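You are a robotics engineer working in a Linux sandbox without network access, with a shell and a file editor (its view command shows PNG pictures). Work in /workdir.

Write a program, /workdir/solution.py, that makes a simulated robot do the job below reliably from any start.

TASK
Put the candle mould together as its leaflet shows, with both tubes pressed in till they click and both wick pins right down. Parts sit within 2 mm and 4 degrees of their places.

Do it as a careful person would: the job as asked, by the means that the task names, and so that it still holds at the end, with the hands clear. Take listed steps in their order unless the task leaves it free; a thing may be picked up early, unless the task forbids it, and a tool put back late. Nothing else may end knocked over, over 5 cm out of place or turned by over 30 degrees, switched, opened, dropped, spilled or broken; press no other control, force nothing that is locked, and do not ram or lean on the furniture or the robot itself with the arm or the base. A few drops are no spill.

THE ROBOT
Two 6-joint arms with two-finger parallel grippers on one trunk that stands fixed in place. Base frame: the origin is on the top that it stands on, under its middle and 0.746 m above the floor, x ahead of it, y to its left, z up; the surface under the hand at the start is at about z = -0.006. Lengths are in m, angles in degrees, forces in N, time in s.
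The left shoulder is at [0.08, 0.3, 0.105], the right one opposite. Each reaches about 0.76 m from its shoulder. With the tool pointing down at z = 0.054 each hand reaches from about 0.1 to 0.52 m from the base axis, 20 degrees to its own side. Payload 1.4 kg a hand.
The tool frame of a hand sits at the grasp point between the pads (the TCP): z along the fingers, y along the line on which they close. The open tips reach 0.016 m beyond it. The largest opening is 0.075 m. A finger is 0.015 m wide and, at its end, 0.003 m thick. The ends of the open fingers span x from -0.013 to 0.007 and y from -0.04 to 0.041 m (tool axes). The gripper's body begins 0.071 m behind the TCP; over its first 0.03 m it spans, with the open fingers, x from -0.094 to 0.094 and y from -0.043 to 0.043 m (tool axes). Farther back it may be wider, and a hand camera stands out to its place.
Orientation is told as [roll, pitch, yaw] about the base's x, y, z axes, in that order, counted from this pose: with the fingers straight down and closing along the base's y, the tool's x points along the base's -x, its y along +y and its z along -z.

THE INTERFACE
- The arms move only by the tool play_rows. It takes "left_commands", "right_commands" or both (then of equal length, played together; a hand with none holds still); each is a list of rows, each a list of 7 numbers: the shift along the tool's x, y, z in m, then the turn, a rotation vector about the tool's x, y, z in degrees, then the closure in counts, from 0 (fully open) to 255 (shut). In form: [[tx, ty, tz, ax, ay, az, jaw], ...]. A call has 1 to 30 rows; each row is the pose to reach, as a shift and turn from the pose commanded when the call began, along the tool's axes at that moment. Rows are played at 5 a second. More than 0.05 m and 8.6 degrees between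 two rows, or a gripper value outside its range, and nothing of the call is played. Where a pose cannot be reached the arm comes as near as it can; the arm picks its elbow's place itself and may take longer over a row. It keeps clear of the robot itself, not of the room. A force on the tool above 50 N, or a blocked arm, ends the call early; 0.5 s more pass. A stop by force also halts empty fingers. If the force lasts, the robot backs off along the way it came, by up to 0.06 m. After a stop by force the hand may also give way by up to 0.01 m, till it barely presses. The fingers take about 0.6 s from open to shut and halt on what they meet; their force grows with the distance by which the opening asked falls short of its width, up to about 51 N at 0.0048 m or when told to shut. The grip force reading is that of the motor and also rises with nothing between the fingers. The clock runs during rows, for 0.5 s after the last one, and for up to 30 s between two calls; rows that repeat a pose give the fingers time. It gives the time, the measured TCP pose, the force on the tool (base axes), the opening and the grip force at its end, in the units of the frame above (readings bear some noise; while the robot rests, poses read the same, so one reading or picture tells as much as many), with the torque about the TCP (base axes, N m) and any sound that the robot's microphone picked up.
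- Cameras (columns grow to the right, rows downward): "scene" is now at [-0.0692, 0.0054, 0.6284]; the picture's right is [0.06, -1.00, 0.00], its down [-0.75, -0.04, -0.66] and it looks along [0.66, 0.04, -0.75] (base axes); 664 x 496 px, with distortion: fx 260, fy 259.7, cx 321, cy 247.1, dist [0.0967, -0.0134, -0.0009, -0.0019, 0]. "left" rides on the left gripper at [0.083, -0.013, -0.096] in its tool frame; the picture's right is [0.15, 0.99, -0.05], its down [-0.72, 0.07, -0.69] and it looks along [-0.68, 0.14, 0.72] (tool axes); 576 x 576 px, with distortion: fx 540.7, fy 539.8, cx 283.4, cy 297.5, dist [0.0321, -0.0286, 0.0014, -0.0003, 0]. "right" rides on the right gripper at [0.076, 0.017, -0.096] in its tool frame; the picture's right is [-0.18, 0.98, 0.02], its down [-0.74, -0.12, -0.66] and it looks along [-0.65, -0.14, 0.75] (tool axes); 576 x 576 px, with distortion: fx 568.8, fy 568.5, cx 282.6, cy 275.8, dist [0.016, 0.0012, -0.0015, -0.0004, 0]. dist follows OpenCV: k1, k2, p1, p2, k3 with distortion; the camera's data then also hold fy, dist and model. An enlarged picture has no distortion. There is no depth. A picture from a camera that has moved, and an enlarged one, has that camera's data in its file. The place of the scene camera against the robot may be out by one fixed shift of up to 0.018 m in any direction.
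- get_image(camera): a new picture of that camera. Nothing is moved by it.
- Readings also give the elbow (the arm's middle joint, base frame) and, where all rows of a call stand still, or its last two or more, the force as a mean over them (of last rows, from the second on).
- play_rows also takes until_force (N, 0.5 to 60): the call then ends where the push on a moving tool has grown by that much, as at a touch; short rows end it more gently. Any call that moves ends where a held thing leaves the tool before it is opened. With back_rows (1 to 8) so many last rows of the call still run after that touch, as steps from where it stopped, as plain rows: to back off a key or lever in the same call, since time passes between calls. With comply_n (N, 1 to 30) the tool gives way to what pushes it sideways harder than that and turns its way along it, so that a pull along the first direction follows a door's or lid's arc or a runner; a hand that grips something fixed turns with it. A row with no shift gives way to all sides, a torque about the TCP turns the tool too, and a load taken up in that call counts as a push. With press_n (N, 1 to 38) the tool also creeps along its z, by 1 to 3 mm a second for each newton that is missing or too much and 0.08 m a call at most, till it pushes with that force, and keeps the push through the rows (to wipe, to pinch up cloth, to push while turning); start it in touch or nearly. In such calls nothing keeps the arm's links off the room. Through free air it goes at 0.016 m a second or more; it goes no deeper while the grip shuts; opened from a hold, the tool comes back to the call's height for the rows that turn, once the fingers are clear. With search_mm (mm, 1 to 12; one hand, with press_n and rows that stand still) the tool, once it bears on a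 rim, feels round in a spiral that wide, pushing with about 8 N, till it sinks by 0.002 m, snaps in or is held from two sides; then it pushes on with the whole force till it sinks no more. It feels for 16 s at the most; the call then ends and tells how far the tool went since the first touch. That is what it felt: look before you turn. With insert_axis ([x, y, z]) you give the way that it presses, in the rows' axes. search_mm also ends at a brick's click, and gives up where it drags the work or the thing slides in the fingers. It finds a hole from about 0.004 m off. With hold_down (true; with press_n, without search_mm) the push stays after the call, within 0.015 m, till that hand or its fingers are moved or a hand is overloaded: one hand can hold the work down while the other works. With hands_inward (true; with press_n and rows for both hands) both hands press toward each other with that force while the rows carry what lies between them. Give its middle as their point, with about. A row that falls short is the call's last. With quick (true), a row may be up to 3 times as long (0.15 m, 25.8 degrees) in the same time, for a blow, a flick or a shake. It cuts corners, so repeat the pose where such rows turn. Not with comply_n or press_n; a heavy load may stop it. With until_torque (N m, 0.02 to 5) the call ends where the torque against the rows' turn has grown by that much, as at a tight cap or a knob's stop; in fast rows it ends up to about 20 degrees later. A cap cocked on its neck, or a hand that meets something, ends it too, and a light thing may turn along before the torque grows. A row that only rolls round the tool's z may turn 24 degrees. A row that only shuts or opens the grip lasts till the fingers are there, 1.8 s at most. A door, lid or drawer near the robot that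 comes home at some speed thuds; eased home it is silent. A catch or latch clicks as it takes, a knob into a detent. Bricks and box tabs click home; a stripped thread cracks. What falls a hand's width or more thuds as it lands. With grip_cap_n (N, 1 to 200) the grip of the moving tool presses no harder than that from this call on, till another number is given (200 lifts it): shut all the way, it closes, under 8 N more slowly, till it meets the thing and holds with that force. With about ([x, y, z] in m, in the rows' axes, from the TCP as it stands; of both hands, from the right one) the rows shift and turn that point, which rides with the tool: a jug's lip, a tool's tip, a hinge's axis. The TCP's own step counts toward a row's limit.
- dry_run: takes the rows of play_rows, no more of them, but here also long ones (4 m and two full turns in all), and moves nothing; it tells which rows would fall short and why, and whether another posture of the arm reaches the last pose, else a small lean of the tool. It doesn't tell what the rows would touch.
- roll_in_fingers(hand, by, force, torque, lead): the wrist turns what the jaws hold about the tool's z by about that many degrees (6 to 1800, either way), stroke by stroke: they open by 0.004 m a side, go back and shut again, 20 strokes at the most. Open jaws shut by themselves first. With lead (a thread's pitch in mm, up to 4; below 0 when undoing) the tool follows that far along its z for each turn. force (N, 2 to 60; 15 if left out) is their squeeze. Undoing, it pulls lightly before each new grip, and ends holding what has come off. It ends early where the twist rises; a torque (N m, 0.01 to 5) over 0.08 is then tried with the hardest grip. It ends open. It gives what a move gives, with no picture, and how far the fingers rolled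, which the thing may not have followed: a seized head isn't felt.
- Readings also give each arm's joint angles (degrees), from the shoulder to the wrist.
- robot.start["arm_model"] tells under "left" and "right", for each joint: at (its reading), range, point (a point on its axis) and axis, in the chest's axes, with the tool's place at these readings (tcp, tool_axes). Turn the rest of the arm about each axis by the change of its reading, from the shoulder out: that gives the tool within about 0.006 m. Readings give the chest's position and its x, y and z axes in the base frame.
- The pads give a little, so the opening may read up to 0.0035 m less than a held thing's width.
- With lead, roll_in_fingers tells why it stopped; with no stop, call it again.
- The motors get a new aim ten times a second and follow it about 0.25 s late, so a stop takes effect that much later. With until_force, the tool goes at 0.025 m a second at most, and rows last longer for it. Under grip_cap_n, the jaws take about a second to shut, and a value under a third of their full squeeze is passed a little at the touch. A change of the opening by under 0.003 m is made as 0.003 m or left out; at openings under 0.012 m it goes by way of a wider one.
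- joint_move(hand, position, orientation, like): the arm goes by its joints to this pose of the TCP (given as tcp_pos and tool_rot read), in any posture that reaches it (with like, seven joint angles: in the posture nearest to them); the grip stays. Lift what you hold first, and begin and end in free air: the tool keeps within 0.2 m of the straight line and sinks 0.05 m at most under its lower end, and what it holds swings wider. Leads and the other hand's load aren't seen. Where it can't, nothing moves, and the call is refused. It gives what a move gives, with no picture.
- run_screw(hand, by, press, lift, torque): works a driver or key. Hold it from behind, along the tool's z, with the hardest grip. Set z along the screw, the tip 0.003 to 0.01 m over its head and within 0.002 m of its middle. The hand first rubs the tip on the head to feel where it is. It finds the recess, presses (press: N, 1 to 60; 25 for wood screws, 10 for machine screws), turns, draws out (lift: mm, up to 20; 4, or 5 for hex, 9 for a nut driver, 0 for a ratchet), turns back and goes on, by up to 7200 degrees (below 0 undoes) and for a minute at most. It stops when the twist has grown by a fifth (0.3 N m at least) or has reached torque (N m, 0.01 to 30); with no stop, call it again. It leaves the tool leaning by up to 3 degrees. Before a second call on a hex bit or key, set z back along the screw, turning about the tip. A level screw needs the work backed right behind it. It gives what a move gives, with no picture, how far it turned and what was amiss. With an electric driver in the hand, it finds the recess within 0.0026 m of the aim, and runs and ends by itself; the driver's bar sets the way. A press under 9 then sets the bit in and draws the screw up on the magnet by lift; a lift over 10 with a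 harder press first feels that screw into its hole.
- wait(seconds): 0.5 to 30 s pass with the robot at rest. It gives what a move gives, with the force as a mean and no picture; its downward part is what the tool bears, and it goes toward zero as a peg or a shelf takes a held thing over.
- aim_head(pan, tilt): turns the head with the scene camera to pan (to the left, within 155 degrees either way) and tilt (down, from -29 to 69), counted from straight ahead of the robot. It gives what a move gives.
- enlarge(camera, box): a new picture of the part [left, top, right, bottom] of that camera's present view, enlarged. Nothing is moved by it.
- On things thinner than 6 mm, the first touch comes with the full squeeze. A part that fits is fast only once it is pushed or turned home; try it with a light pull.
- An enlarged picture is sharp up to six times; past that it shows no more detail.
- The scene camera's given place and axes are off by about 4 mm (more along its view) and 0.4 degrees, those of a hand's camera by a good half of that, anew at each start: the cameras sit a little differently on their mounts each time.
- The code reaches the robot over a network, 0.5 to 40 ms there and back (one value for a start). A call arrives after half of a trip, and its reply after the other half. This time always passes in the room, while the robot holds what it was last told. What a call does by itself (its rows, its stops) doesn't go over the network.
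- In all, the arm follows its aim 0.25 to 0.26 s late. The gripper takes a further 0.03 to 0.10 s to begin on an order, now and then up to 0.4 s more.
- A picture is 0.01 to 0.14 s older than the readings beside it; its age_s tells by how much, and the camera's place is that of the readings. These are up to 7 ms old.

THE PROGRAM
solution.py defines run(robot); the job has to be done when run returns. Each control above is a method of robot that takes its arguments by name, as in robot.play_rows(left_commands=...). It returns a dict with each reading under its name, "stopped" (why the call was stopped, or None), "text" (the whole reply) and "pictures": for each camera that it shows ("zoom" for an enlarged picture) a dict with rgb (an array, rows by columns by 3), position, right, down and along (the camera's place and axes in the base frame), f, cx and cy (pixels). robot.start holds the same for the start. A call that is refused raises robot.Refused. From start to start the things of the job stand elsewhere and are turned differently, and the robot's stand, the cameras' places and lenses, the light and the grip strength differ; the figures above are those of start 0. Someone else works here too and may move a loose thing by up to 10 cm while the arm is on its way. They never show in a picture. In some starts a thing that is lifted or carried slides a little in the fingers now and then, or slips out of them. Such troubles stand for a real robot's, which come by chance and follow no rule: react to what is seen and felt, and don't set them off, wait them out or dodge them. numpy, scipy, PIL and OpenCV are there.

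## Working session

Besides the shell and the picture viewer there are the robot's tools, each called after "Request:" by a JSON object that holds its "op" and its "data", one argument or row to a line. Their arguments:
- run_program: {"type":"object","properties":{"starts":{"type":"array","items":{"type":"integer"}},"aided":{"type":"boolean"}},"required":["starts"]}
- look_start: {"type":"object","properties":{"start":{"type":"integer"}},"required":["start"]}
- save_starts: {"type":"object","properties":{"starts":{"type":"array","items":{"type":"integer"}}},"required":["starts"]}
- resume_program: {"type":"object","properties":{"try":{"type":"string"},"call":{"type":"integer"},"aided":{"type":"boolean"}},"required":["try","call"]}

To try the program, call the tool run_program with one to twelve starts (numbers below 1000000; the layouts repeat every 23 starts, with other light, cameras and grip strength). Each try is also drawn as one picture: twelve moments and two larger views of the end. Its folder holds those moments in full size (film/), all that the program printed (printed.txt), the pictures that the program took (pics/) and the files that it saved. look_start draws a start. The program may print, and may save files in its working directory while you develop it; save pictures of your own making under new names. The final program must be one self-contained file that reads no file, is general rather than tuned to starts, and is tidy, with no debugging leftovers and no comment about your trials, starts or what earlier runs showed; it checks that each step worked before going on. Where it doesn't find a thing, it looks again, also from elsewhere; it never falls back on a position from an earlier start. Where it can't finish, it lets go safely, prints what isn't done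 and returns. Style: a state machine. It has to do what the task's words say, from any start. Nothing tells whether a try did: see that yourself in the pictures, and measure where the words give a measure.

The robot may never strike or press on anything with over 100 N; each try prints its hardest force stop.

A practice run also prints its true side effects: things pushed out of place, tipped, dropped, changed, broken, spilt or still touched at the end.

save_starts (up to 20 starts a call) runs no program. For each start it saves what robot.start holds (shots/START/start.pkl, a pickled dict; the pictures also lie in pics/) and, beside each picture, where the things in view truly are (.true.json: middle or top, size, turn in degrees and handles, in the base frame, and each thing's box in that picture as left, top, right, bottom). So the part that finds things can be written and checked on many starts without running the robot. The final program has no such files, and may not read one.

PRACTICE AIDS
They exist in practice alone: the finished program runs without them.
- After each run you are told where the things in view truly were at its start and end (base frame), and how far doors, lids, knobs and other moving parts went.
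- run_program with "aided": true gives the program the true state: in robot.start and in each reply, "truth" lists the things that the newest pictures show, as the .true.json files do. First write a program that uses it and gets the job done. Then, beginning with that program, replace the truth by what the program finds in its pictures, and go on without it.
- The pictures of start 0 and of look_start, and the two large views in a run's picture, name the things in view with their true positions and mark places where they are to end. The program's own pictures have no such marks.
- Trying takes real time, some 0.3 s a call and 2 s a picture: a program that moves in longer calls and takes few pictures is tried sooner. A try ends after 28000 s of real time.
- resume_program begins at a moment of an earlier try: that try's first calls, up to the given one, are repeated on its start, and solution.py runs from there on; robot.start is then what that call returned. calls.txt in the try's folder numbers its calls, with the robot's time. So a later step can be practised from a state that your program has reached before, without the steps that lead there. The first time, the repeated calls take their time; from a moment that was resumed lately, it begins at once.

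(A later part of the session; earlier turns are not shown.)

```bash
cd /workdir && cat src/g_job.py
```

```text
# --------------------------------------------------------------------------
# The job
# --------------------------------------------------------------------------

PAN_LEVEL = FOOT_TOP + COLLAR_TOP
BRIDGE_LEVEL = PAN_LEVEL + NOTCH - BRIDGE_UNDERSIDE
PIN_LEVEL = BRIDGE_LEVEL + BRIDGE_TOP - KNOB

# The leaflet's order: each kind of part, with its seats in the foot's axes.
LEAFLET = {"tube": [(-PITCH, 0, FOOT_TOP), (PITCH, 0, FOOT_TOP)],
           "pan": [(0, 0, PAN_LEVEL)],
           "bridge": [(0, 0, BRIDGE_LEVEL)],
           "pin": [(-PITCH, 0, PIN_LEVEL), (PITCH, 0, PIN_LEVEL)]}

# Of a part against its seat. aside: its largest level offset where it meets the seat;
# rise: its height over home; angle: its turn
Misfit = collections.namedtuple("Misfit", "aside rise angle")


class Job:
    """A state machine. Each state is a method that gives the next state.

    prepare, calibrate; then for each part survey, choose, approach, grasp, lift, carry, align,
    enter, lower or slide, press, centre, release, inspect; at last finish. A setback leads
    through recover back to survey, a lost part to seek, and a poor grip to divert and set_down."""

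    PATIENCE = 12           # setbacks in a row, with no part added

    def __init__(self, robot):
        self.link = Link(robot)
        self.arms = [Arm(self.link, side) for side in ("left", "right")]
        self.bench = Bench(self.link, self.arms)
        self.planner = Planner(self.bench)
        self.seated, self.clicked = {}, []
        self.arm = self.part = self.place = self.hold = self.grip = self.rest = None
        self.viewers, self.engaged, self.force = [], False, 0.0
        self.setbacks = self.most_built = 0

    def run(self):
        after_setback = {self.prepare: self.prepare, self.calibrate: self.prepare,
                         self.survey: self.survey, self.seek: self.survey,
                         self.choose: self.survey, self.recover: self.survey}
        state = self.prepare
        while state:
            trace("==", state.__name__)
            try:
                state = state()
            except Setback as setback:
                print(f"Setback in {state.__name__}: {setback}")
                trace("SETBACK", setback)
                self.setbacks += 1
                state = after_setback.get(state, self.recover)
            if self.setbacks > self.PATIENCE and state not in (self.finish, None):
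                state = self.give_up

    # What is done

    def built(self):
        return {place: part for place, part in self.seated.items()
                if part in self.bench.foot.riders}

    def undone(self):
        """The empty seats, by kind, in the leaflet's order."""
        empty = {kind: [place for place in places if place not in self.built()]
                 for kind, places in LEAFLET.items()}
        return [(kind, places) for kind, places in empty.items() if places]

    # The part against its seat

    def seat(self, place):
        foot = self.bench.foot
        return pose(foot.T[:3, :3], foot.point(place))

    def home(self, part, place):
        """The pose in a seat that is most like the part's present one. A pin makes for the hole
        in the bridge until it is in, and then for the middle of its tube."""
        seat = self.seat(place)
        if part.kind == "pin":
            bridge = self.seated[LEAFLET["bridge"][0]]
            holes = bridge.point([(-PITCH, 0, BRIDGE_TOP), (PITCH, 0, BRIDGE_TOP)])
            hole = min(holes, key=lambda p: length(p - seat[:3, 3]))
            seat[2, 3] = hole[2] - KNOB * part.size
            if part.T[2, 3] > hole[2] - 12:
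                seat[:2, 3] = hole[:2]
        if part.kind in ROUND:
            return pose(turn(swing(part.T[:3, 2], Z)) @ part.T[:3, :3], seat[:3, 3])
        return min(likenesses(part.kind, seat), key=lambda T: apart(T, part.T)[1])

    def meeting(self, part, place):
        """The points of a part that matter most for going into its seat."""
        if part.kind not in ROUND:
            return np.array([-PITCH * X, PITCH * X])
        rise = part.T[2, 3] - self.home(part, place)[2, 3]
        return np.array([Z * max(MOUTH[part.kind] - rise / part.size, 0)])

    def offsets(self, part, place):
        points = self.meeting(part, place)
        return flat(part.point(points) - part.at(self.home(part, place)).point(points))

    def misfit(self, part=None, place=None):
        part, place = part or self.part, place or self.place
        home, aside = self.home(part, place), max(map(length, self.offsets(part, place)))
        return Misfit(aside, part.T[2, 3] - home[2, 3], apart(home, part.T)[1])

    def entered(self, part=None, place=None):
        """Whether a part is past the mouth of its seat. A pin's point alone sticks in the hole."""
        aside, rise, angle = self.misfit(part, place)
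        part = part or self.part
        depth = 1.3 if part.kind == "pin" and aside < 1.8 else 3
        return aside < 4 and angle < 9 and rise < MOUTH[part.kind] * part.size - depth

    def sits(self, part, place):
        aside, rise, angle = self.misfit(part, place)
        return aside < 1.8 and rise < (0.6 if part.kind == "pin" else 1.7) and angle < 3

    # Looking and feeling

    def measure(self, reach=0):
        """The part's misfit, from new pictures."""
        part = self.part
        if self.arm.held:
            self.check_grip()
        part.T = shifted(part.T, Z * max(-self.misfit().rise, 0))
        sunk_pin = part.kind == "pin" and part.T[2, 3] < 40
        trace("      expect", *self.misfit())
        for wide, twist in ((reach, 0.3 if sunk_pin else 4), (16, 12)):
            if self.bench.track(part, self.viewers, wide, twist):
                trace("   misfit", part.kind, self.offsets(part, self.place).mean(0)[:2], self.misfit().rise, turn_of(part.T @ inverse(self.home(part, self.place))), "F", self.arm.read("ft_force"))
                return self.misfit()
        raise Setback(f"the {part.kind} isn't seen at the mould")

    def sight(self, part, leeway, reach, twist=4, swings=(0,)):
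        """Corrects a part's pose by the working hand's own camera; gives how far it was off.
        The swings are turns between the pads, which it tries till one fits well."""
        view, start, tool = self.arm.view(), part.T, self.arm.tool()
        others = [body for body in self.bench.things() if body is not self.part]
        best, found = SEEN, None
        for angle in swings:
            part.T = turned(start, tool[:3, 1] * angle, apply(tool, PINCH))
            support = Fit([(view, part)], {part: leeway}, others).acquire(reach, twist, 0.03)
            trace("sight", support, angle, apart(part.T, start), views=[view], bodies=[part], others=others)
            if support > best:
                best, found = support + 0.05, part.T
            if support > SEEN + 0.12:
                break
        part.T = start if found is None else found
        if found is None:
            raise Setback(f"the {self.arm.side} hand doesn't see the {part.kind}")
        return length(apply((found - start) @ self.grip, PINCH))

    def sight_held(self):
        self.check_grip()
        return self.sight(self.part, (4, 5), 12, 8, (0, -14, 14, -28, 28))

    def gripping(self):
        width = self.hold.width * self.part.size
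        return 0.75 * width - 2.4 < self.arm.opening() < width + 3

    def check_grip(self):
        if not self.gripping():
            raise Setback(f"the {self.part.kind} isn't between the fingers")

    # Moves that several states share

    def held_by(self):
        """The tool's pose on the part, as it really is."""
        return inverse(self.part.T) @ self.arm.tool()

    def over_seat(self, rise):
        """The tool's pose with the held part at a height over its seat."""
        T = shifted(self.home(self.part, self.place), Z * rise)
        return self.arm.tool(self.arm.reaching(T @ self.held_by(), T[:3, 3]))

    def steer(self, rise, nudges=3):
        """Moves the held part to a height over its seat."""
        arm, part, goal = self.arm, self.part, self.over_seat(rise)
        if np.greater(apart(goal, arm.tool()), (5, 2)).any() or not nudges:
            arm.glide(goal, stride=4)
        point = apply(inverse(arm.tool()), part.point(self.meeting(part, self.place).mean(0)))
        weights = np.array([1, 1, 0.4, 0.7, 0.7, 0.2 if part.kind in ROUND else 0.9])
        for _ in range(nudges):
            if not arm.nudge(goal, point, weights):
                break

    def post_watcher(self):
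        """Brings the free hand's camera to where it sees the part meet its seat."""
        home = self.home(self.part, self.place)
        post = self.planner.post(Plan(0, self.arm, self.part, self.hold, self.held_by(), home))
        self.viewers = [self.arm]
        trace("post", post)
        if post is not None:
            watcher = self.planner.other(self.arm)
            self.planner.tried.append(watcher.tool(post))
            self.planner.travel(watcher, post)
            self.viewers.append(watcher)

    def clear_of_part(self, tool):
        """How far the tool has to rise from this pose till the fingertips are over the part."""
        return max(self.part.corners()[:, 2].max() - apply(tool, PINCH)[2] + 8, -2)

    def let_go(self):
        arm = self.arm
        arm.ease_off()
        arm.open_to(max(self.hold.loose, arm.opening()))
        arm.glide(shifted(arm.tool(), Z * (self.clear_of_part(arm.tool()) + 20)))
        arm.open_to(arm.WIDEST if self.engaged else arm.opening())

    def park(self):
        for arm in sorted(self.arms, key=lambda arm: arm is self.arm):
            self.planner.park(arm)
            if not arm.held and arm.jaw:
                arm.open_to(arm.WIDEST)

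    # States

    def prepare(self):
        for arm in self.arms:
            arm.find_mount(self.link.start["pictures"][arm.side])
            if np.abs(arm.joints() - arm.home).max() < 20:
                raised = pose(aimed(0, 30), flat(arm.pivots[0]) + (240, 0, 240))
                arm.fly([arm.posture(raised)[0], arm.parked()])
        self.park()
        self.bench.first_look()
        self.bench.survey()
        return self.calibrate

    def calibrate(self):
        """Shows the bench to each hand's camera from several sides."""
        bench, sightings = self.bench, []
        for arm in self.arms:
            for q in self.planner.tour(arm, 4 + self.setbacks):
                with contextlib.suppress(Setback):
                    self.planner.travel(arm, q, margin=45)
                    view = arm.view()
                    fit = Fit([(view, part) for part in bench.parts], {view.carrier: (10, 3)},
                              bench.things())
                    if fit.acquire(55, 7, 0.07, 3) > SEEN:
                        sightings.append((arm, arm.joints(), view))
                    trace("tour", np.array(list(fit.support.values())), sum(fit.count.values()), fit.drift(), views=[view], bodies=bench.parts, others=fit.others)
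            self.planner.travel(arm, arm.parked(), margin=45)
            if sum(sighting[0] is arm for sighting in sightings) < 3:
                raise Setback(f"the {arm.side} hand doesn't see enough of the bench")
        bench.calibrate(sightings)
        return self.survey

    def survey(self):
        self.park()
        self.bench.survey()
        if self.arm and self.arm.held:
            return self.carry
        if not self.undone():
            return self.finish
        kind, _ = self.undone()[0]
        return self.choose if any(part.kind == kind for part in self.bench.loose()) else self.seek

    def seek(self):
        """Searches for a part that isn't simply on the table: on and against other things, and
        then with the hands' cameras, which go over the table patch by patch."""
        bench, (kind, _) = self.bench, self.undone()[0]
        manners = (standing, fallen, propped, perched)
        if bench.find(kind, bench.overview(bench.parts), manners[2:]):
            return self.choose
        middles = itertools.product(*(np.arange(a + 80, b, 165) for a, b in zip(*TABLE)))
        for middle in sorted(map(np.array, middles), key=lambda m: length(m - bench.foot.T[:2, 3])):
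            patch = np.array(list(itertools.product(*(middle[:, None] + (-50, 0, 50)), [20])))
            for arm in sorted(self.arms, key=lambda arm: -arm.radius(pose(p=patch.mean(0)))):
                post = self.planner.lookout(arm, patch, [])
                if post is None:
                    continue
                self.planner.park(self.planner.other(arm))
                self.planner.tried.append(arm.tool(post))
                self.planner.travel(arm, post)
                search = Search(arm.view(), bench.parts, middle - 95, middle + 95)
                if bench.find(kind, search, manners):
                    self.park()
                    return self.choose
                break
        self.setbacks += 3
        raise Setback(f"no {kind} is in sight")

    def choose(self):
        """Picks the next part, its seat, and the arm and grip for it."""
        planner, (kind, places) = self.planner, self.undone()[0]
        parts = [part for part in self.bench.loose() if part.kind == kind]
        parts = [part for part in parts if not lies(part)] or parts
        pairs = list(itertools.product(parts, places))
        stuck = [pair for pair in pairs if kind in PUSHING and self.entered(*pair)][:1]
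        hold = (RAISING if lies(parts[0]) else TAKING)[kind]
        if stuck and (kind == "tube" or 0.5 < self.misfit(*stuck[0]).rise < 10):
            hold = PUSHING[kind]

        def placing(place):
            if stuck:
                return lambda arm, part, grip: (0, self.home(part, place))
            return functools.partial(planner.seating, seat=self.seat(place))

        options = sorted(((plan, place) for part, place in stuck or pairs
                          for plan in planner.plans(part, hold, placing(place))),
                         key=lambda option: option[0].cost)
        awkward = not stuck and all(plan.cost > 12 for plan, _ in options)
        removals = [plan for part in parts if awkward for plan in planner.removals(part)]
        if removals and (not options or cheapest(removals).cost < options[0][0].cost):
            plan, self.place = cheapest(removals), places[0]
        elif options:
            watched = (option for option in options if planner.post(option[0]) is not None)
            plan, self.place = next(watched, options[0])
        else:
            self.setbacks += 2
            self.bench.doubt(parts[0])
            raise Setback(f"no {kind} can be taken")
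        _, self.arm, self.part, self.hold, self.grip, _ = plan
        self.engaged, self.force = bool(stuck), 4.0
        trace("chosen", kind + "!" * len(stuck) + "_" * any(plan is r for r in removals), self.arm.side, plan.cost, 180 - slant(self.grip), self.place, plan.grip[:3, 3])
        planner.tried.append(self.part.T @ self.grip)
        return self.approach

    def approach(self):
        tool = self.part.T @ self.grip
        over = shifted(tool, Z * (self.clear_of_part(tool) + 22))
        self.arm.open_to(self.hold.wide)
        self.planner.travel(self.arm, self.arm.reaching(over))
        return self.grasp

    def grasp(self):
        """Brings the fingers round the part, guided by the hand's camera, and shuts them."""
        arm, seen = self.arm, self.part.at(self.part.T)
        leeway = (4, 3 if tumbled(seen) else 1 if seen.kind == "pin" else (0.5, 0.5, 3))
        clear = self.clear_of_part(seen.T @ self.grip)
        try:
            self.sight(seen, leeway, 10)
        except Setback:
            self.bench.doubt(self.part)
            raise
        arm.glide(shifted(seen.T @ self.grip, Z * (clear + 6)))
        if self.sight(seen, leeway, 5) > 5:
            raise Setback(f"the {seen.kind} has moved")
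        arm.glide(seen.T @ self.grip, stride=6)
        for _ in range(6):
            self.sight(seen, leeway, 5)
            off = (seen.T @ self.grip - arm.tool())[:3, 3]
            trace("   off", off @ arm.tool()[:3, :3], turn_of(inverse(arm.tool()) @ seen.T @ self.grip))
            if length(off) < 1.8 and abs(off @ arm.tool()[:3, 1]) < 1:
                break
            if length(off) > 10:
                raise Setback(f"the {arm.side} hand doesn't get to the {seen.kind}")
            arm.nudge(seen.T @ self.grip, PINCH, np.array([1, 1, 1, 0.5, 0.5, 0.5]))
        arm.open_to(0)
        trace("   gripped", arm.opening(), self.hold.width * seen.size, arm.read("gripper_force"))
        self.check_grip()
        if not self.engaged:
            self.part.T, self.rest, arm.held = seen.T, seen.T, self.part
            return self.lift
        self.post_watcher()
        if self.hold in PUSHING.values():
            return self.press
        arm.held = self.part
        return self.slide

    def lift(self):
        """Lifts the part a little. If it slides in the fingers, it is put back and taken anew."""
        arm, part = self.arm, self.part
        in_block = part.kind == "pin" and not lies(part)
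        arm.glide(shifted(arm.tool(), part.T[:3, 2] * 52 if in_block else Z * 25))
        if self.sight_held() > 6 and not in_block:
            return self.set_down
        self.bench.glance()
        return self.carry

    def carry(self):
        arm, part = self.arm, self.part
        cost, goal = self.planner.seating(arm, part, self.held_by(), self.seat(self.place), 1)
        if cost == np.inf or self.place not in self.undone()[0][1]:
            return self.divert
        over = shifted(goal, Z * (MOUTH[part.kind] * part.size + 20))
        self.planner.travel(arm, arm.reaching(over @ self.held_by(), over[:3, 3]))
        self.post_watcher()
        return self.align

    def align(self):
        hover = MOUTH[self.part.kind] * self.part.size + 3.5
        for attempt in range(12):
            aside, rise, _ = self.measure(0 if attempt else 12)
            _, angle = apart(self.over_seat(hover), self.arm.tool())
            if aside < 0.8 + 0.05 * attempt and angle < 1.2 and rise < hover + 3:
                return self.enter
            self.steer(hover)
        raise Setback(f"the {self.part.kind} doesn't come over its seat")

    def enter(self):
        """Lowers the part, without force, till it is past the mouth of its seat."""
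        self.link.clicks = 0
        for depth in (7, 9):
            self.steer(MOUTH[self.part.kind] * self.part.size - depth, 0)
            self.engaged = self.entered()
            self.measure(4)
            self.engaged = self.entered()
            if self.engaged:
                return self.slide if self.part.kind == "pin" else self.lower
        raise Setback(f"the {self.part.kind} doesn't enter its seat")

    def lower(self):
        """Lowers the part in the middle of the play that its seat leaves it."""
        tube = self.part.kind == "tube"
        low = 4 if tube else 0.3
        aside, rise, angle = self.misfit()
        for attempt in range(7):
            if rise < low + 2 and aside < 0.6 + 0.08 * attempt and angle < 1.5:
                break
            self.steer(low, 1)
            aside, rise, angle = self.measure(4)
        return self.press if tube else self.release

    def slide(self):
        """Pushes a pin down through the tight hole in the bridge, with just the force it needs."""
        arm = self.arm
        for stroke in range(36):
            rise = (self.misfit() if stroke % 4 != 3 else self.measure(4)).rise - 7
            if rise < 0:
                return self.press
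            arm.push(arm.reaching(self.over_seat(rise)), self.part.middle(), -Z * self.force)
            trace("   slide", self.force, self.arm.read("ft_force"), *self.misfit())
            self.force = np.clip(self.force + 0.3 * (self.misfit().rise - rise), 1, 28)
        raise Setback("the pin doesn't slide down")

    def press(self):
        """Pushes a tube till it clicks, or a pin till its knob is down, no harder than needed."""
        arm, part = self.arm, self.part
        home = self.over_seat(0) if arm.held else shifted(arm.tool(), -Z * (self.misfit().rise + 2))
        for step, force in enumerate(np.arange(max(self.force + 2, 6), 35 if arm.held else 43, 4)):
            arm.push(arm.reaching(home), part.middle(), -Z * force)
            trace("   push", force, arm.read("ft_force"), (arm.tool() - home)[:3, 3], turn_of(arm.tool() @ inverse(home)), arm.opening())
            if part.kind == "tube" and (self.link.clicks or force > 40):
                self.clicked.append(part)
                break
            if arm.tool()[2, 3] < home[2, 3] - 3 - force / 7:
                break
            if part.kind == "pin" and step and self.measure(4).rise < (step - 1) / 5:
                return self.centre if arm.held else self.release
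        return self.release

    def centre(self):
        """Urges a pin's knob, and with it bridge and pan, to the middle of their play, and presses
        it down again there."""
        arm, force = self.arm, np.zeros(3)
        arm.ease_off()
        start = arm.joints()
        for attempt in range(7):
            if self.measure(4).aside < 0.7 + 0.05 * attempt:
                break
            force -= 0.6 * self.offsets(self.part, self.place)[0].clip(-2, 2)
            arm.push(start, apply(arm.tool(), PINCH), force)
            trace("   urge", force, arm.joints() - start)
        if force.any():
            arm.ease_off()
            arm.push(arm.joints(), self.part.middle(), -Z * 9)
        return self.release

    def release(self):
        self.let_go()
        return self.inspect

    def inspect(self):
        """Checks the new part, and the pin before it, which it may have dragged aside."""
        part, riders = self.part, self.bench.foot.riders
        self.measure(5)
        trace("RESULT", part.kind, *self.misfit())
        if part.kind == "tube" and part not in self.clicked:
            raise Setback("the tube hasn't clicked")
        self.seated[self.place] = part
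        riders.append(part)
        for place, other in self.built().items():
            if (other is part or other.kind == "pin") and not self.sits(other, place):
                riders.remove(other)
        if len(riders) <= self.most_built:
            raise Setback("no more parts sit right than before")
        self.most_built, self.setbacks, self.planner.tried = len(riders), 0, []
        return self.survey

    def divert(self):
        """Brings the held part over a free place, or else back to where it came from."""
        arm, grip = self.arm, self.held_by()
        cost, rest = self.planner.resting(arm, self.part, grip, self.planner.free_places(self.part))
        self.rest = rest if cost < np.inf else self.rest
        trace("rest", cost, self.rest[:3, 3], slant(self.rest))
        self.planner.travel(arm, arm.reaching(shifted(self.rest @ grip, Z * 30)))
        self.sight_held()
        return self.set_down

    def set_down(self):
        """Puts the held part on the table under it, to be found and taken anew."""
        arm = self.arm
        arm.glide(self.rest @ self.held_by(), stride=4)
        arm.open_to(max(self.hold.loose, arm.opening() + 5))
        arm.glide(arm.tool() @ pose(p=-Z * 20), stride=4)
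        self.let_go()
        self.park()
        self.bench.parts.remove(self.part)
        self.setbacks += 1
        return self.survey

    def recover(self):
        """Frees the working hand. A part that is in its seat stays there."""
        arm, part = self.arm, self.part
        arm.ease_off()
        if arm.held and not self.gripping():
            arm.held = None
            aside, rise, _ = self.misfit()
            if aside > 8:
                self.bench.parts.remove(part)
            elif not self.engaged:
                part.T = shifted(part.T, Z * (MOUTH[part.kind] * part.size - 5 - rise))
        if not arm.held:
            self.let_go()
        elif self.engaged:
            return self.release
        else:
            arm.glide(shifted(arm.tool(), Z * 20))
            self.sight_held()
        return self.survey

    def give_up(self):
        """Leaves the hands empty and clear of the work, but drops nothing from a height."""
        def aloft(height):
            return self.arm.held and not self.engaged and self.part.height() > height

        for _ in range(3):
            with contextlib.suppress(Setback):
                if self.arm and aloft(3):
                    self.divert()
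                    self.set_down()
        with contextlib.suppress(Setback):
            if self.arm and not aloft(40):
                self.let_go()
        with contextlib.suppress(Setback):
            self.park()
        return self.finish

    def finish(self):
        trace("FINAL", *[(part.kind, *self.misfit(part, place)) for place, part in self.built().items()])
        for kind, places in self.undone():
            print(f"Not done: {len(places)} of {len(LEAFLET[kind])} {kind} seats still to fill.")
        if self.arm and self.arm.held:
            print(f"The {self.arm.side} hand found no safe way to put the {self.part.kind} down.")
        if not self.undone():
            print("The candle mould is put together.")


def run(robot):
    Job(robot).run()
```

```bash
cd /workdir && cat src/b2_models.py src/e_bench.py
```

```text
# Nominal measures of the kit. All parts share one size factor, which is measured.
PITCH = 34.0                      # from the middle of foot, pan and bridge to each hole
FOOT_TOP, SOCKET_TOP = 14.0, 26.0
TUBE_TOP, COLLAR_TOP = 81.0, 74.0
PAN_TOP, NOTCH = 21.7, 14.5
BRIDGE_TOP, BRIDGE_UNDERSIDE = 17.9, 6.0
PIN_TOP, KNOB = 120.0, 99.9


def foot_shape():
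    s = Shape((-75, -40, 0), (75, 40, SOCKET_TOP), (0, 25, 14), ((175, 245), (0.12, 1), (0, 1)))
    s.box((-74.9, -39.8, 0), (74.9, 39.8, FOOT_TOP + 0.1), 4.0)
    for x in (-PITCH, PITCH):
        s.rod(x, 22.6, FOOT_TOP, 25.0)
        s.hollows += [rod_solid(x, 18.2, FOOT_TOP, 40), rod_solid(x, 19.2, 24, 40)]
        for z, radius in ((FOOT_TOP + 0.1, 22.6), (25, 22.6), (24, 18.2), (FOOT_TOP + 0.1, 18.2)):
            s.circle(x, z, radius)
    return s


def tube_shape():
    s = Shape((-21, -21, 0), (21, 21, TUBE_TOP), (0, 0, 80), ((-90, 270), (0, 0.35), (0, 1)))
    s.rod(0, 18, 0, 77, spacing=2)
    s.rod(0, 20.85, 71, COLLAR_TOP)
    s.solids.append(rod_solid(0, 16.9, 0, TUBE_TOP))
    s.hollows.append(rod_solid(0, 15.7, TUBE_TOP - 3, 99))
    for z, radius in ((0, 18), (71, 20.85), (COLLAR_TOP, 20.85), (COLLAR_TOP, 18),
                      (TUBE_TOP, 16.9), (TUBE_TOP, 15.7)):
        s.circle(0, z, radius)
    return s


def pan_shape():
    s = Shape((-64, -28, 0), (64, 28, PAN_TOP), (0, 0, 4), ((-5, 40), (0.4, 1), (0.2, 1)))
    s.solids.append(box_solid(s.low, s.high))
    s.hollows += [box_solid((-61, -25, 4), (61, 25, 40)),
                  box_solid((-70, -8.5, NOTCH), (70, 8.5, 40)),
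                  box_solid((-70, -10.4, 19.9), (70, 10.4, 40))]
    for a in (-1, 1):
        s.hollows.append(rod_solid(a * PITCH, 18.4, -9, 9))
        for x, y, z in ((64, 28, 0), (61, 25, 4)):
            s.circle(a * PITCH, z, 18.4)
            for level in (z, PAN_TOP):
                s.line((-x, a * y, level), (x, a * y, level))
            end = ((0, z), (y, z), (y, PAN_TOP), (10.4, PAN_TOP), (8.5, 19.9), (8.5, NOTCH),
                   (0, NOTCH))
            for b in (-1, 1):
                s.path(*[(a * x, b * across, up) for across, up in end])
    return s


def bridge_shape():
    s = Shape((-76, -8, 0), (76, 8, BRIDGE_TOP), (0, 0, 16), ((10, 55), (0.2, 0.7), (0.45, 1)))
    s.solids.append(box_solid(s.low, s.high))
    s.hollows += [box_solid((-64.5, -20, -9), (64.5, 20, BRIDGE_UNDERSIDE)),
                  box_solid((-66.3, -20, -9), (66.3, 20, 3))]
    side = ((0, BRIDGE_TOP), (76, BRIDGE_TOP), (76, 0), (66.3, 0), (64.5, 3),
            (64.5, BRIDGE_UNDERSIDE), (0, BRIDGE_UNDERSIDE))
    for a in (-1, 1):
        for z in (BRIDGE_UNDERSIDE, BRIDGE_TOP):
            s.circle(a * PITCH, z, 2.45, n=20)
        for z in (0, BRIDGE_TOP):
            s.line((a * 76, -8, z), (a * 76, 8, z), spacing=1.5)
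        for x, z in side[3:6]:
            s.line((a * x, -8, z), (a * x, 8, z), spacing=0.8)
        for b in (-1, 1):
            s.path(*[(a * x, b * 8, z) for x, z in side])
    return s


def pin_shape():
    s = Shape((-7.3, -7.3, 0), (7.3, 7.3, PIN_TOP), (0, 0, 112), ((-25, 22), (0.52, 1), (0, 1)))
    s.rod(0, 1.8, 4.5, KNOB, spacing=1.5)
    for z in range(4):
        s.rod(0, 0.4 * z + 0.4, z, z + 1)
    s.rod(0, 7.3, KNOB, PIN_TOP, 2.3, spacing=1)
    for z in (KNOB + 2.3, PIN_TOP - 2.3):
        s.circle(0, z, 5.0, 2.3)
    return s


def block_shape():
    s = Shape((-50, -28, 0), (50, 28, 40), (0, 0, 40), ((5, 45), (0.35, 1), (0, 1)))
    s.box((-49.8, -27.8, 0), (49.8, 27.8, 6.2), 1.0)
    s.box((-45, -20, 6.2), (45, 20, 39.8))
    return s


def block_of(low, high, rounding=0.0):
    s = Shape(low, high)
    s.box(low, high, rounding)
    return s


def leaflet_shape(width):
    """A leaflet's stand, from the middle of its front edge."""
    s = Shape((0, -width / 2, 0), (180, width / 2, 290))
    gable = ((0, 0), (95, 290), (180, 0))
    s.solids.append(hull_solid([(x, y, z) for x, z in gable for y in (-width / 2, width / 2)]))
    for y in (-width / 2, width / 2):
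        s.path(*[(x, y, z) for x, z in gable])
    return s


def fingers_shape(opening):
    """The outline of the fingers as the hand's own camera sees it, in the tool's axes."""
    s = Shape((-92, -43, -80), (4, 43, -71))
    s.solids.append(box_solid(s.low, s.high))
    back = ((2.7, 14.8), (4.85, 2.5), (7.6, -12.5), (13.95, -27.5), (20.2, -42.5), (23.8, -52.5))
    for y in (-opening / 2, opening / 2):
        s.line((-6.8, y, 14.8), (-42, y, -32.5), spacing=1.5)
        s.line((-6.8, y, 14.8), (5.7, y, 14.8), spacing=1)
        s.line((5.7, y, 14.8), (5.7, y + np.sign(y) * 2.7, 14.8), spacing=0.5)
        s.path(*[(5.7, y + np.sign(y) * thickness, z) for thickness, z in back])
    return s


def hand_shape(opening, camera):
    """Fingers, gripper body and camera, in the tool's axes."""
    s = Shape((-96, -66, -195), (110, 66, 16))
    sections = ((15.5, -7.5, 3), (-12, -33, 8), (-36, -56, 18), (-54, -94, 25), (-71, -94, 25))
    for side in (-1, 1):
        rings = np.array([[(x, side * (opening / 2 + y), z) for x in (6.5, far) for y in (0, thick)]
                          for z, far, thick in sections])
        s.solids += [hull_solid(rings[:2]), hull_solid(rings[1:])]
        for corner in range(4):
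            s.path(*rings[:, corner])
    s.box((-94, -43, -95), (6, 43, -68))
    s.rod(-44, 30, -195, -95)
    s.box(camera - 19, camera + 19, 14)
    return s


SHAPES = {"foot": foot_shape(), "tube": tube_shape(), "pan": pan_shape(),
          "bridge": bridge_shape(), "block": block_shape(), "pin": pin_shape()}


# --------------------------------------------------------------------------
# The bench: what stands where
# --------------------------------------------------------------------------

KIT = {"foot": 1, "tube": 2, "block": 1, "pan": 1, "bridge": 1, "pin": 2}
ROUND = ("tube", "pin")
TABLE = ((80, -230), (560, 430))          # the stretch that the hands can work on
SEEN, CLEAR = 0.52, 0.66                  # the support of a part that is there: least, and usual

# Leeways
ON_TABLE = ((5, 5, 0.05), (0.02, 0.02, 4))
STANDING_PIN = ((5, 5, 1), (3, 3, 0.02))
FALLEN = ((5, 5, 2), (2, 2, 4))
PROPPED = (8, 6)

# Parts that have fallen over: on their sides, and the bridge also on its back.
LYING = {"tube": [pose(turn(Y * 87.7), (-45, 0, 18))],
         "pin": [pose(turn(Y * 86.8), (-80, 0, 1.6))],
         "bridge": [pose(turn(X * 90), (0, 12, 8)), pose(turn(X * 180), Z * BRIDGE_TOP)]}


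def standing(kind):
    if kind == "pin":
        leans = itertools.product((-4, -2, 0, 2, 4), (-2, 2), (0,))
        return STANDING_PIN, [pose(turn(lean), Z * 5.5) for lean in leans]
    return ON_TABLE, [pose(turn(Z * yaw)) for yaw in range(0, 180, 180 if kind == "tube" else 3)]


def fallen(kind):
    ways = itertools.product(LYING.get(kind, ()), range(0, 360, 3))
    return FALLEN, [pose(turn(Z * yaw)) @ T for T, yaw in ways]


def propped(kind):
    """With one side up on something else."""
    level = fallen(kind)[1] + ([] if kind in ROUND else standing(kind)[1])
    rolls = range(-28, 29, 14) if kind == "pan" else (0,)
    poses = []
    for T, pitch, roll in itertools.product(level, range(-24, 25, 12), rolls):
        along = T[:3, 2 if kind in ROUND else 0]
        T = turned(T, along * roll + np.cross(Z, along) * pitch)
        poses.append(shifted(T, -Z * Body(kind, T, SHAPES[kind]).height()))
    return PROPPED, poses


def perched(kind):
    """Askew on top of the mould."""
    return PROPPED, [shifted(T, Z * (FOOT_TOP + TUBE_TOP)) for T in propped(kind)[1]]


@functools.lru_cache(maxsize=None)
def rests(kind, size, manner=standing):
    """A part at the origin, in each of the poses in which it may rest in this manner."""
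    leeway, poses = manner(kind)
    return [Body(kind, scaled(T, size), SHAPES[kind], size, leeway) for T in poses]


def lies(part):
    return slant(part.T) > 45


def tumbled(part):
    return part.leeway in (FALLEN, PROPPED)


def against_paper(view, grid):
    """The picture's tones at these points, less the tone of the paper behind the work."""
    behind = sample(view.tone, view.project(level_grid((600, -300, 0), (1000, 400), 8)))
    palest = behind.min(2) >= np.percentile(behind.min(2), 80)
    return sample(view.tone, view.project(grid)) - np.median(behind[palest], axis=0)


def straight_runs(points):
    """The long straight stretches among points that are sorted by y: for each, a pose with its
    y axis along the stretch, and half its length."""
    while len(points):
        runs = []
        for yaw in np.arange(-30, 30, 0.5):
            depths = points @ heading(yaw)
            lined_up = np.abs(depths[:, None] - depths) < 4
            line = points[lined_up[lined_up.sum(1).argmax()]]
            runs += [(yaw, run) for run in
                     np.split(line, np.flatnonzero(np.diff(line[:, 1]) > 90) + 1)]
        yaw, run = max(runs, key=lambda option: len(option[1]))
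        if len(run) < 30:
            return
        yield pose(turn(Z * yaw), run.mean(0)), length(run[-1] - run[0]) / 2
        points = points[(points[:, 1] < run[0, 1]) | (points[:, 1] > run[-1, 1])]


def leaflets_in(view):
    """The leaflets that stand on the table: large and white, with a straight lower edge, which
    goes on wherever paper shows just behind it."""
    grid = level_grid((380, -700, 0), (1000, 600), 3)
    tone = against_paper(view, grid)
    white = ((tone.min(2) > -0.25) & (np.ptp(tone, axis=2) < 0.12)).astype(np.uint8)
    _, labels, stats, _ = cv2.connectedComponentsWithStats(
        cv2.morphologyEx(white, cv2.MORPH_CLOSE, np.ones((5, 5))))
    paper = (labels > 0) & (stats[labels, cv2.CC_STAT_AREA] > 1500)
    front = grid[paper.argmax(0), np.arange(paper.shape[1])][paper[:120].any(0)]
    for T, half in sorted(straight_runs(front), key=lambda edge: inverse(edge[0])[0, 3]):
        behind, along, _ = apply(inverse(T), front).T
        own = (behind > -5) & (behind < 50) & (np.abs(along) < half + 200)
        if own.any():
            front, along = front[~own], along[own]
            yield Body("leaflet", T @ pose(p=Y * (along.min() + along.max()) / 2),
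                       leaflet_shape(np.ptp(along) + 10))


def boards_in(view):
    """Large patches of wood that is paler than the table: boards with other work on them."""
    low, cell = np.array([110, -420, 20]), 4
    tone = against_paper(view, level_grid(low, (550, 100), cell))
    pale = (tone[..., 1] > np.percentile(tone[..., 1], 30) + 0.13) & (np.ptp(tone, axis=2) > 0.14)
    patches = cv2.morphologyEx(cv2.medianBlur(pale.astype(np.uint8), 15), cv2.MORPH_CLOSE,
                               np.ones((9, 9))).T.copy()
    for contour in cv2.findContours(patches, cv2.RETR_EXTERNAL, cv2.CHAIN_APPROX_SIMPLE)[0]:
        middle, sides, angle = cv2.minAreaRect(contour)
        half = np.append(sides, 0) * cell / 2
        if half[:2].min() > 50:
            T = pose(turn(Z * angle), flat(low) + cell * np.append(middle, 0))
            yield Body("board", T, block_of(-half, half + Z * 65))


class Bench:
    """The room's frame is that of the scene camera, with the table at z = 0."""

    def __init__(self, link, arms):
        self.link, self.arms = link, arms
        self.head, self.aims = None, itertools.cycle([(15, 56), (0, 50), (25, 62)])
        self.parts, self.leaflets, self.boards = [], [], []
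        self.spots = []         # places where parts have stood, so that there is room for one
        self.doubted = []       # parts that the head took to be there, but no hand could take

    def of(self, kind):
        return [part for part in self.parts if part.kind == kind]

    @property
    def foot(self):
        return self.of("foot")[0]

    def loose(self):
        return [part for part in self.parts if part not in self.foot.whole()]

    def missing(self):
        return [kind for kind, count in KIT.items() for _ in range(count - len(self.of(kind)))]

    def things(self):
        """All that may hide something."""
        return self.parts + [body for arm in self.arms for body in (*arm.bodies(), arm.pedestal())]

    def view(self, points=None, margin=0.0):
        return self.link.view("scene", self.head, np.eye(4), points, margin)

    def overview(self, known=()):
        (x0, y0), (x1, y1) = TABLE
        corners = np.array([(x0 + 20, y0, 0), (x0 + 50, y1 + 20, 0), (x1, y0, 130), (x1, y1, 90)])
        return Search(self.view(corners), known, *TABLE)

    def rescale(self, factor, cameras=()):
        """Stretches all that the scene camera has seen, which its pictures can't tell apart."""
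        under = flat(self.head.T[:3, 3])
        for body in [self.head, *self.parts, *self.leaflets, *self.boards, *cameras]:
            body.T = shifted(body.T, (factor - 1) * (body.T[:3, 3] - under))
            body.size *= factor

    # Finding things

    def first_look(self):
        """Aims the head, and finds leaflets, boards, the foot and the kit's size."""
        pan, tilt = next(self.aims)
        self.link.call("aim_head", pan=pan, tilt=tilt)
        picture = self.link.call("get_image", camera="scene")["pictures"]["scene"]
        self.head = Body("head", shifted(camera_pose(picture), Z * 5))
        view = View(picture, self.head, np.eye(4))
        self.leaflets, self.boards = list(leaflets_in(view)), list(boards_in(view))
        feet = [foot for size in (0.92, 0.96, 1.0, 1.04, 1.08) for foot in rests("foot", size)]
        for foot in itertools.islice(self.overview().best(feet), 4):
            view = self.view(foot.corners(), 15)
            if Fit([(view, foot)], {foot: ((9, 9, 15), ON_TABLE[1])}).acquire(6, 2, 0.03) > SEEN:
                eye = self.head.T[:3, 3]
                stretch = eye[2] / (eye[2] - foot.T[2, 3])
                foot.T = pose(foot.T[:3, :3], eye + stretch * (foot.T[:3, 3] - eye))
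                foot.size *= stretch
                self.parts = [foot]
                return
        raise Setback("the mould's foot isn't in sight")

    def confirm(self, part, view=None):
        """Looks closely for a part near its supposed place, and corrects the place. Gives the
        fit, or None if the part isn't there."""
        bodies, before = part.whole(), part.T
        view = view or self.view(np.vstack([body.corners() for body in bodies]), 15)
        replaced = self.foot.whole() if part.kind == "foot" else bodies
        others = [body for body in self.things() if body not in replaced]
        fit = Fit([(view, body) for body in bodies], {part: part.leeway}, bodies + others)
        supports = [fit.acquire(6, 3)]
        if part.riders:
            supports = [max(*supports, fit.support[view, part] - 0.08)]
        else:
            outline = Outline(view, part, others, halo=2).search(4)
            supports += [outline.support()] + [1.3 * outline.least_support()] * tumbled(part)
        trace("confirm", part.kind, min(supports), part.T[:3, 3], slant(part.T), np.array(supports), np.array(list(fit.support.values())), list(fit.count.values()), views=[view], bodies=bodies, others=fit.others)
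        if min(supports) > SEEN:
            return fit
        part.move(before)
        return None

    def screened(self, part):
        """Whether most of a part is hidden from the head."""
        points, eye = part.balls()[0], self.head.T[:3, 3]
        hidden = [body.hides(points, eye) for body in self.things() if body is not part]
        return np.any(hidden, axis=0).mean() > 0.7

    def vacant(self, part):
        """Whether nothing known takes up the part's place; only pins may stand in their block."""
        return all(length(part.middle() - other.middle()) > 8
                   and part.gap(other) > (-6 if tumbled(part) or other in self.leaflets else -1)
                   for other in self.parts + self.leaflets + self.boards * tumbled(part)
                   if {part.kind, other.kind} != {"pin", "block"} or tumbled(part))

    def upheld(self, part):
        return part.leeway != PROPPED or any(part.gap(other) < 12 for other in self.parts)

    def doubt(self, part):
        self.parts.remove(part)
        self.doubted.append(part)

    def find(self, kind, search, manners):
        """Adds a part of this kind, if the search shows one that isn't known yet."""
        by_hand = search.view.carrier is not self.head

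        def credible(part):
            doubts = sum(other.kind == kind and length(other.middle() - part.middle()) < 20
                         for other in self.doubted)
            return (self.upheld(part) and self.vacant(part)
                    and (by_hand or doubts < 2 and not self.screened(part)))

        best, found = 0, None
        for manner in manners:
            likely = filter(credible, search.best(rests(kind, self.foot.size, manner)))
            for part in itertools.islice(likely, 0 if best > CLEAR else 8):
                view = search.view if by_hand else self.view(part.corners(), 15)
                fits = {part: self.confirm(part, view)}
                if not (fits[part] and credible(part)):
                    continue
                if kind == "bridge":
                    rolled = part.at(turned(part.T, part.T[:3, 0] * 180, part.middle()))
                    fits[rolled] = self.confirm(rolled, view)
                for option, fit in fits.items():
                    if fit and fit.support[view, option] > best + 0.05:
                        best, found = fit.support[view, option], option
                break
        if found:
            self.parts.append(found)
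            self.spots.append(flat(found.middle()))
        return bool(found)

    def find_mould(self):
        """Finds the foot again, and forgets the parts that are no longer on it."""
        foot = self.foot
        fit = self.confirm(foot)
        if not fit:
            turns = [foot.at(rest.T) for rest in rests("foot", foot.size)]
            likely = itertools.islice(self.overview().best(turns), 4)
            foot.move(next(filter(self.confirm, likely), foot).T)
            fit = self.confirm(foot)
        if not fit:
            raise Setback("the mould isn't in sight")
        for view, part in fit.pairs[1:]:
            alone = Fit([(view, part)], {part: (1.5, 1)}, fit.others)
            if part in fit.absent() and alone.refine((2.5, 2)) < SEEN:
                foot.riders.remove(part)
            alone.place(alone.priors)

    def survey(self):
        """Checks that all is where it was, and searches for what isn't."""
        self.find_mould()
        for part in self.loose():
            held = any(part is arm.held for arm in self.arms)
            if not (held or self.screened(part) or self.confirm(part)):
                self.parts.remove(part)
        if self.missing():
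            search = self.overview(self.parts)
            for kind in self.missing():
                self.find(kind, search, (standing, fallen))

    def glance(self):
        """Checks in one picture that nothing in plain view has been moved."""
        parts = [part for part in self.parts if not any(part is arm.held for arm in self.arms)]
        view, others = self.view(np.vstack([part.corners() for part in parts]), 5), self.things()
        for part in set(parts) - set(self.foot.riders):
            fit = Fit([(view, part)], {part: ON_TABLE}, others)
            fit.refine((2,))
            fit.place(fit.priors)
            trace("      glance", part.kind, *fit.support.values(), *fit.count.values())
            if fit.absent():
                raise Setback(f"the {part.kind} isn't where it was")

    # Calibration

    def calibrate(self, sightings):
        """Learns each arm's offsets and shift, and the true size of things, from sightings:
        (arm, joint readings, view from its hand)."""
        views = [view for _, _, view in sightings]
        close_ups = [(self.view(part.corners(), 15), part) for part in self.parts]
        leeways = {part: part.leeway for part in self.parts}
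        leeways.update({view.carrier: (6, 3) for view in views})
        leeways[self.head] = ((0.01, 0.01, 5), (0.4, 0.4, 0.001))
        fit = Fit(close_ups + list(itertools.product(views, self.parts)), leeways, self.parts)
        fit.refine()
        trace("bundle", np.mean(list(fit.support.values())), fit.drift()[-6:], views=views, bodies=self.parts, others=self.parts)
        cameras = [Body("camera", view.camera()) for view in views]
        weights = 1 / np.array([1, 1, 1, 0.25, 0.25, 0.25])
        priors = 1 / np.array(2 * [1, 1, 1, 3, 3, 3, 10, 10, 6] + [0.02])
        for tolerance in (1000, 10, 5, 3, 3, 3):
            known = np.concatenate([[*arm.offsets, *(arm.shift - Z * 5)] for arm in self.arms])
            A, b = [np.diag(priors)], [-priors * np.append(known, 0)]
            for (arm, q, _), camera in zip(sightings, cameras):
                seen, model = camera.T @ inverse(arm.mount), arm.tool(q)
                J, i = np.zeros((6, 19)), 9 * self.arms.index(arm)
                J[:, i:i + 9] = np.hstack([arm.forward(q + arm.offsets)[1], np.eye(6, 3)])
                J[:3, 18] = flat(self.head.T[:3, 3]) - camera.T[:3, 3]
                error = weights * [*(seen - model)[:3, 3], *turn_of(seen @ inverse(model))]
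                trust = 1 / np.hypot(1, (length(error) / tolerance) ** 2)
                A.append(trust * weights[:, None] * J)
                b.append(trust * error)
                trace("   residual", length(error)) if tolerance == 3 else 0
            step = np.linalg.lstsq(np.vstack(A), np.concatenate(b), rcond=None)[0]
            for arm, change in zip(self.arms, step[:18].reshape(2, 9)):
                arm.offsets, arm.shift = arm.offsets + change[:6], arm.shift + change[6:]
            self.rescale(1 + step[18], cameras)
        trace("calibrated", self.foot.size, [(arm.offsets, arm.shift) for arm in self.arms], "rms", np.sqrt(np.mean(np.square(b[1:]), 0)) / weights)

    # Measuring at the mould

    def track(self, part, viewers, reach, twist):
        """Measures the mould and a part at it, which may be off by reach mm and twist degrees,
        in pictures from the head and from these arms. Tells whether the part is seen."""
        mould = [body for body in self.foot.whole() if body is not part]
        others = self.things()
        points = np.vstack([body.corners() for body in mould + [part]])
        views, leeways = [self.view(points, 8)], {self.foot: ON_TABLE}
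        pairs = [(views[0], body) for body in mould]
        fit = Fit(pairs, leeways, others)
        if (fit.acquire(8, 3) if reach else fit.refine()) < SEEN - 0.1:
            fit.place(fit.priors)
            raise Setback("the mould isn't where it was")
        for arm in viewers:
            view = arm.view(points, 8)
            fit = Fit([(view, body) for body in mould], {view.carrier: (2, 0.6)}, others)
            support = fit.acquire(8, 1, 0.015, 1 + bool(reach))
            trace("      register", arm.side, support, sum(fit.count.values()), fit.drift())
            if support > SEEN - 0.1 and sum(fit.count.values()) > 80:
                pairs = pairs + fit.pairs
            elif arm.held and len(viewers) == 1:
                fit.place(fit.priors)
            else:
                continue
            views.append(view)
            leeways[view.carrier] = (2, 0.6)
        fit = Fit([(view, part) for view in views], {part: (4, twist)}, others)
        support = fit.acquire(reach, twist) if reach else fit.refine()
        trace("track", part.kind, support, np.array(list(fit.support.values())), list(fit.count.values()), views=views, bodies=mould + [part], others=others)
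        if support < SEEN - 0.1 or len(views) < 2:
            fit.place(fit.priors)
            return False
        leeways.update({body: (0.8, 0.5) for body in mould if body.kind not in ("foot", "tube")})
        Fit(pairs + fit.pairs, {**leeways, part: (2, twist / 2)}, others).refine((2.5, 2))
        return True
```

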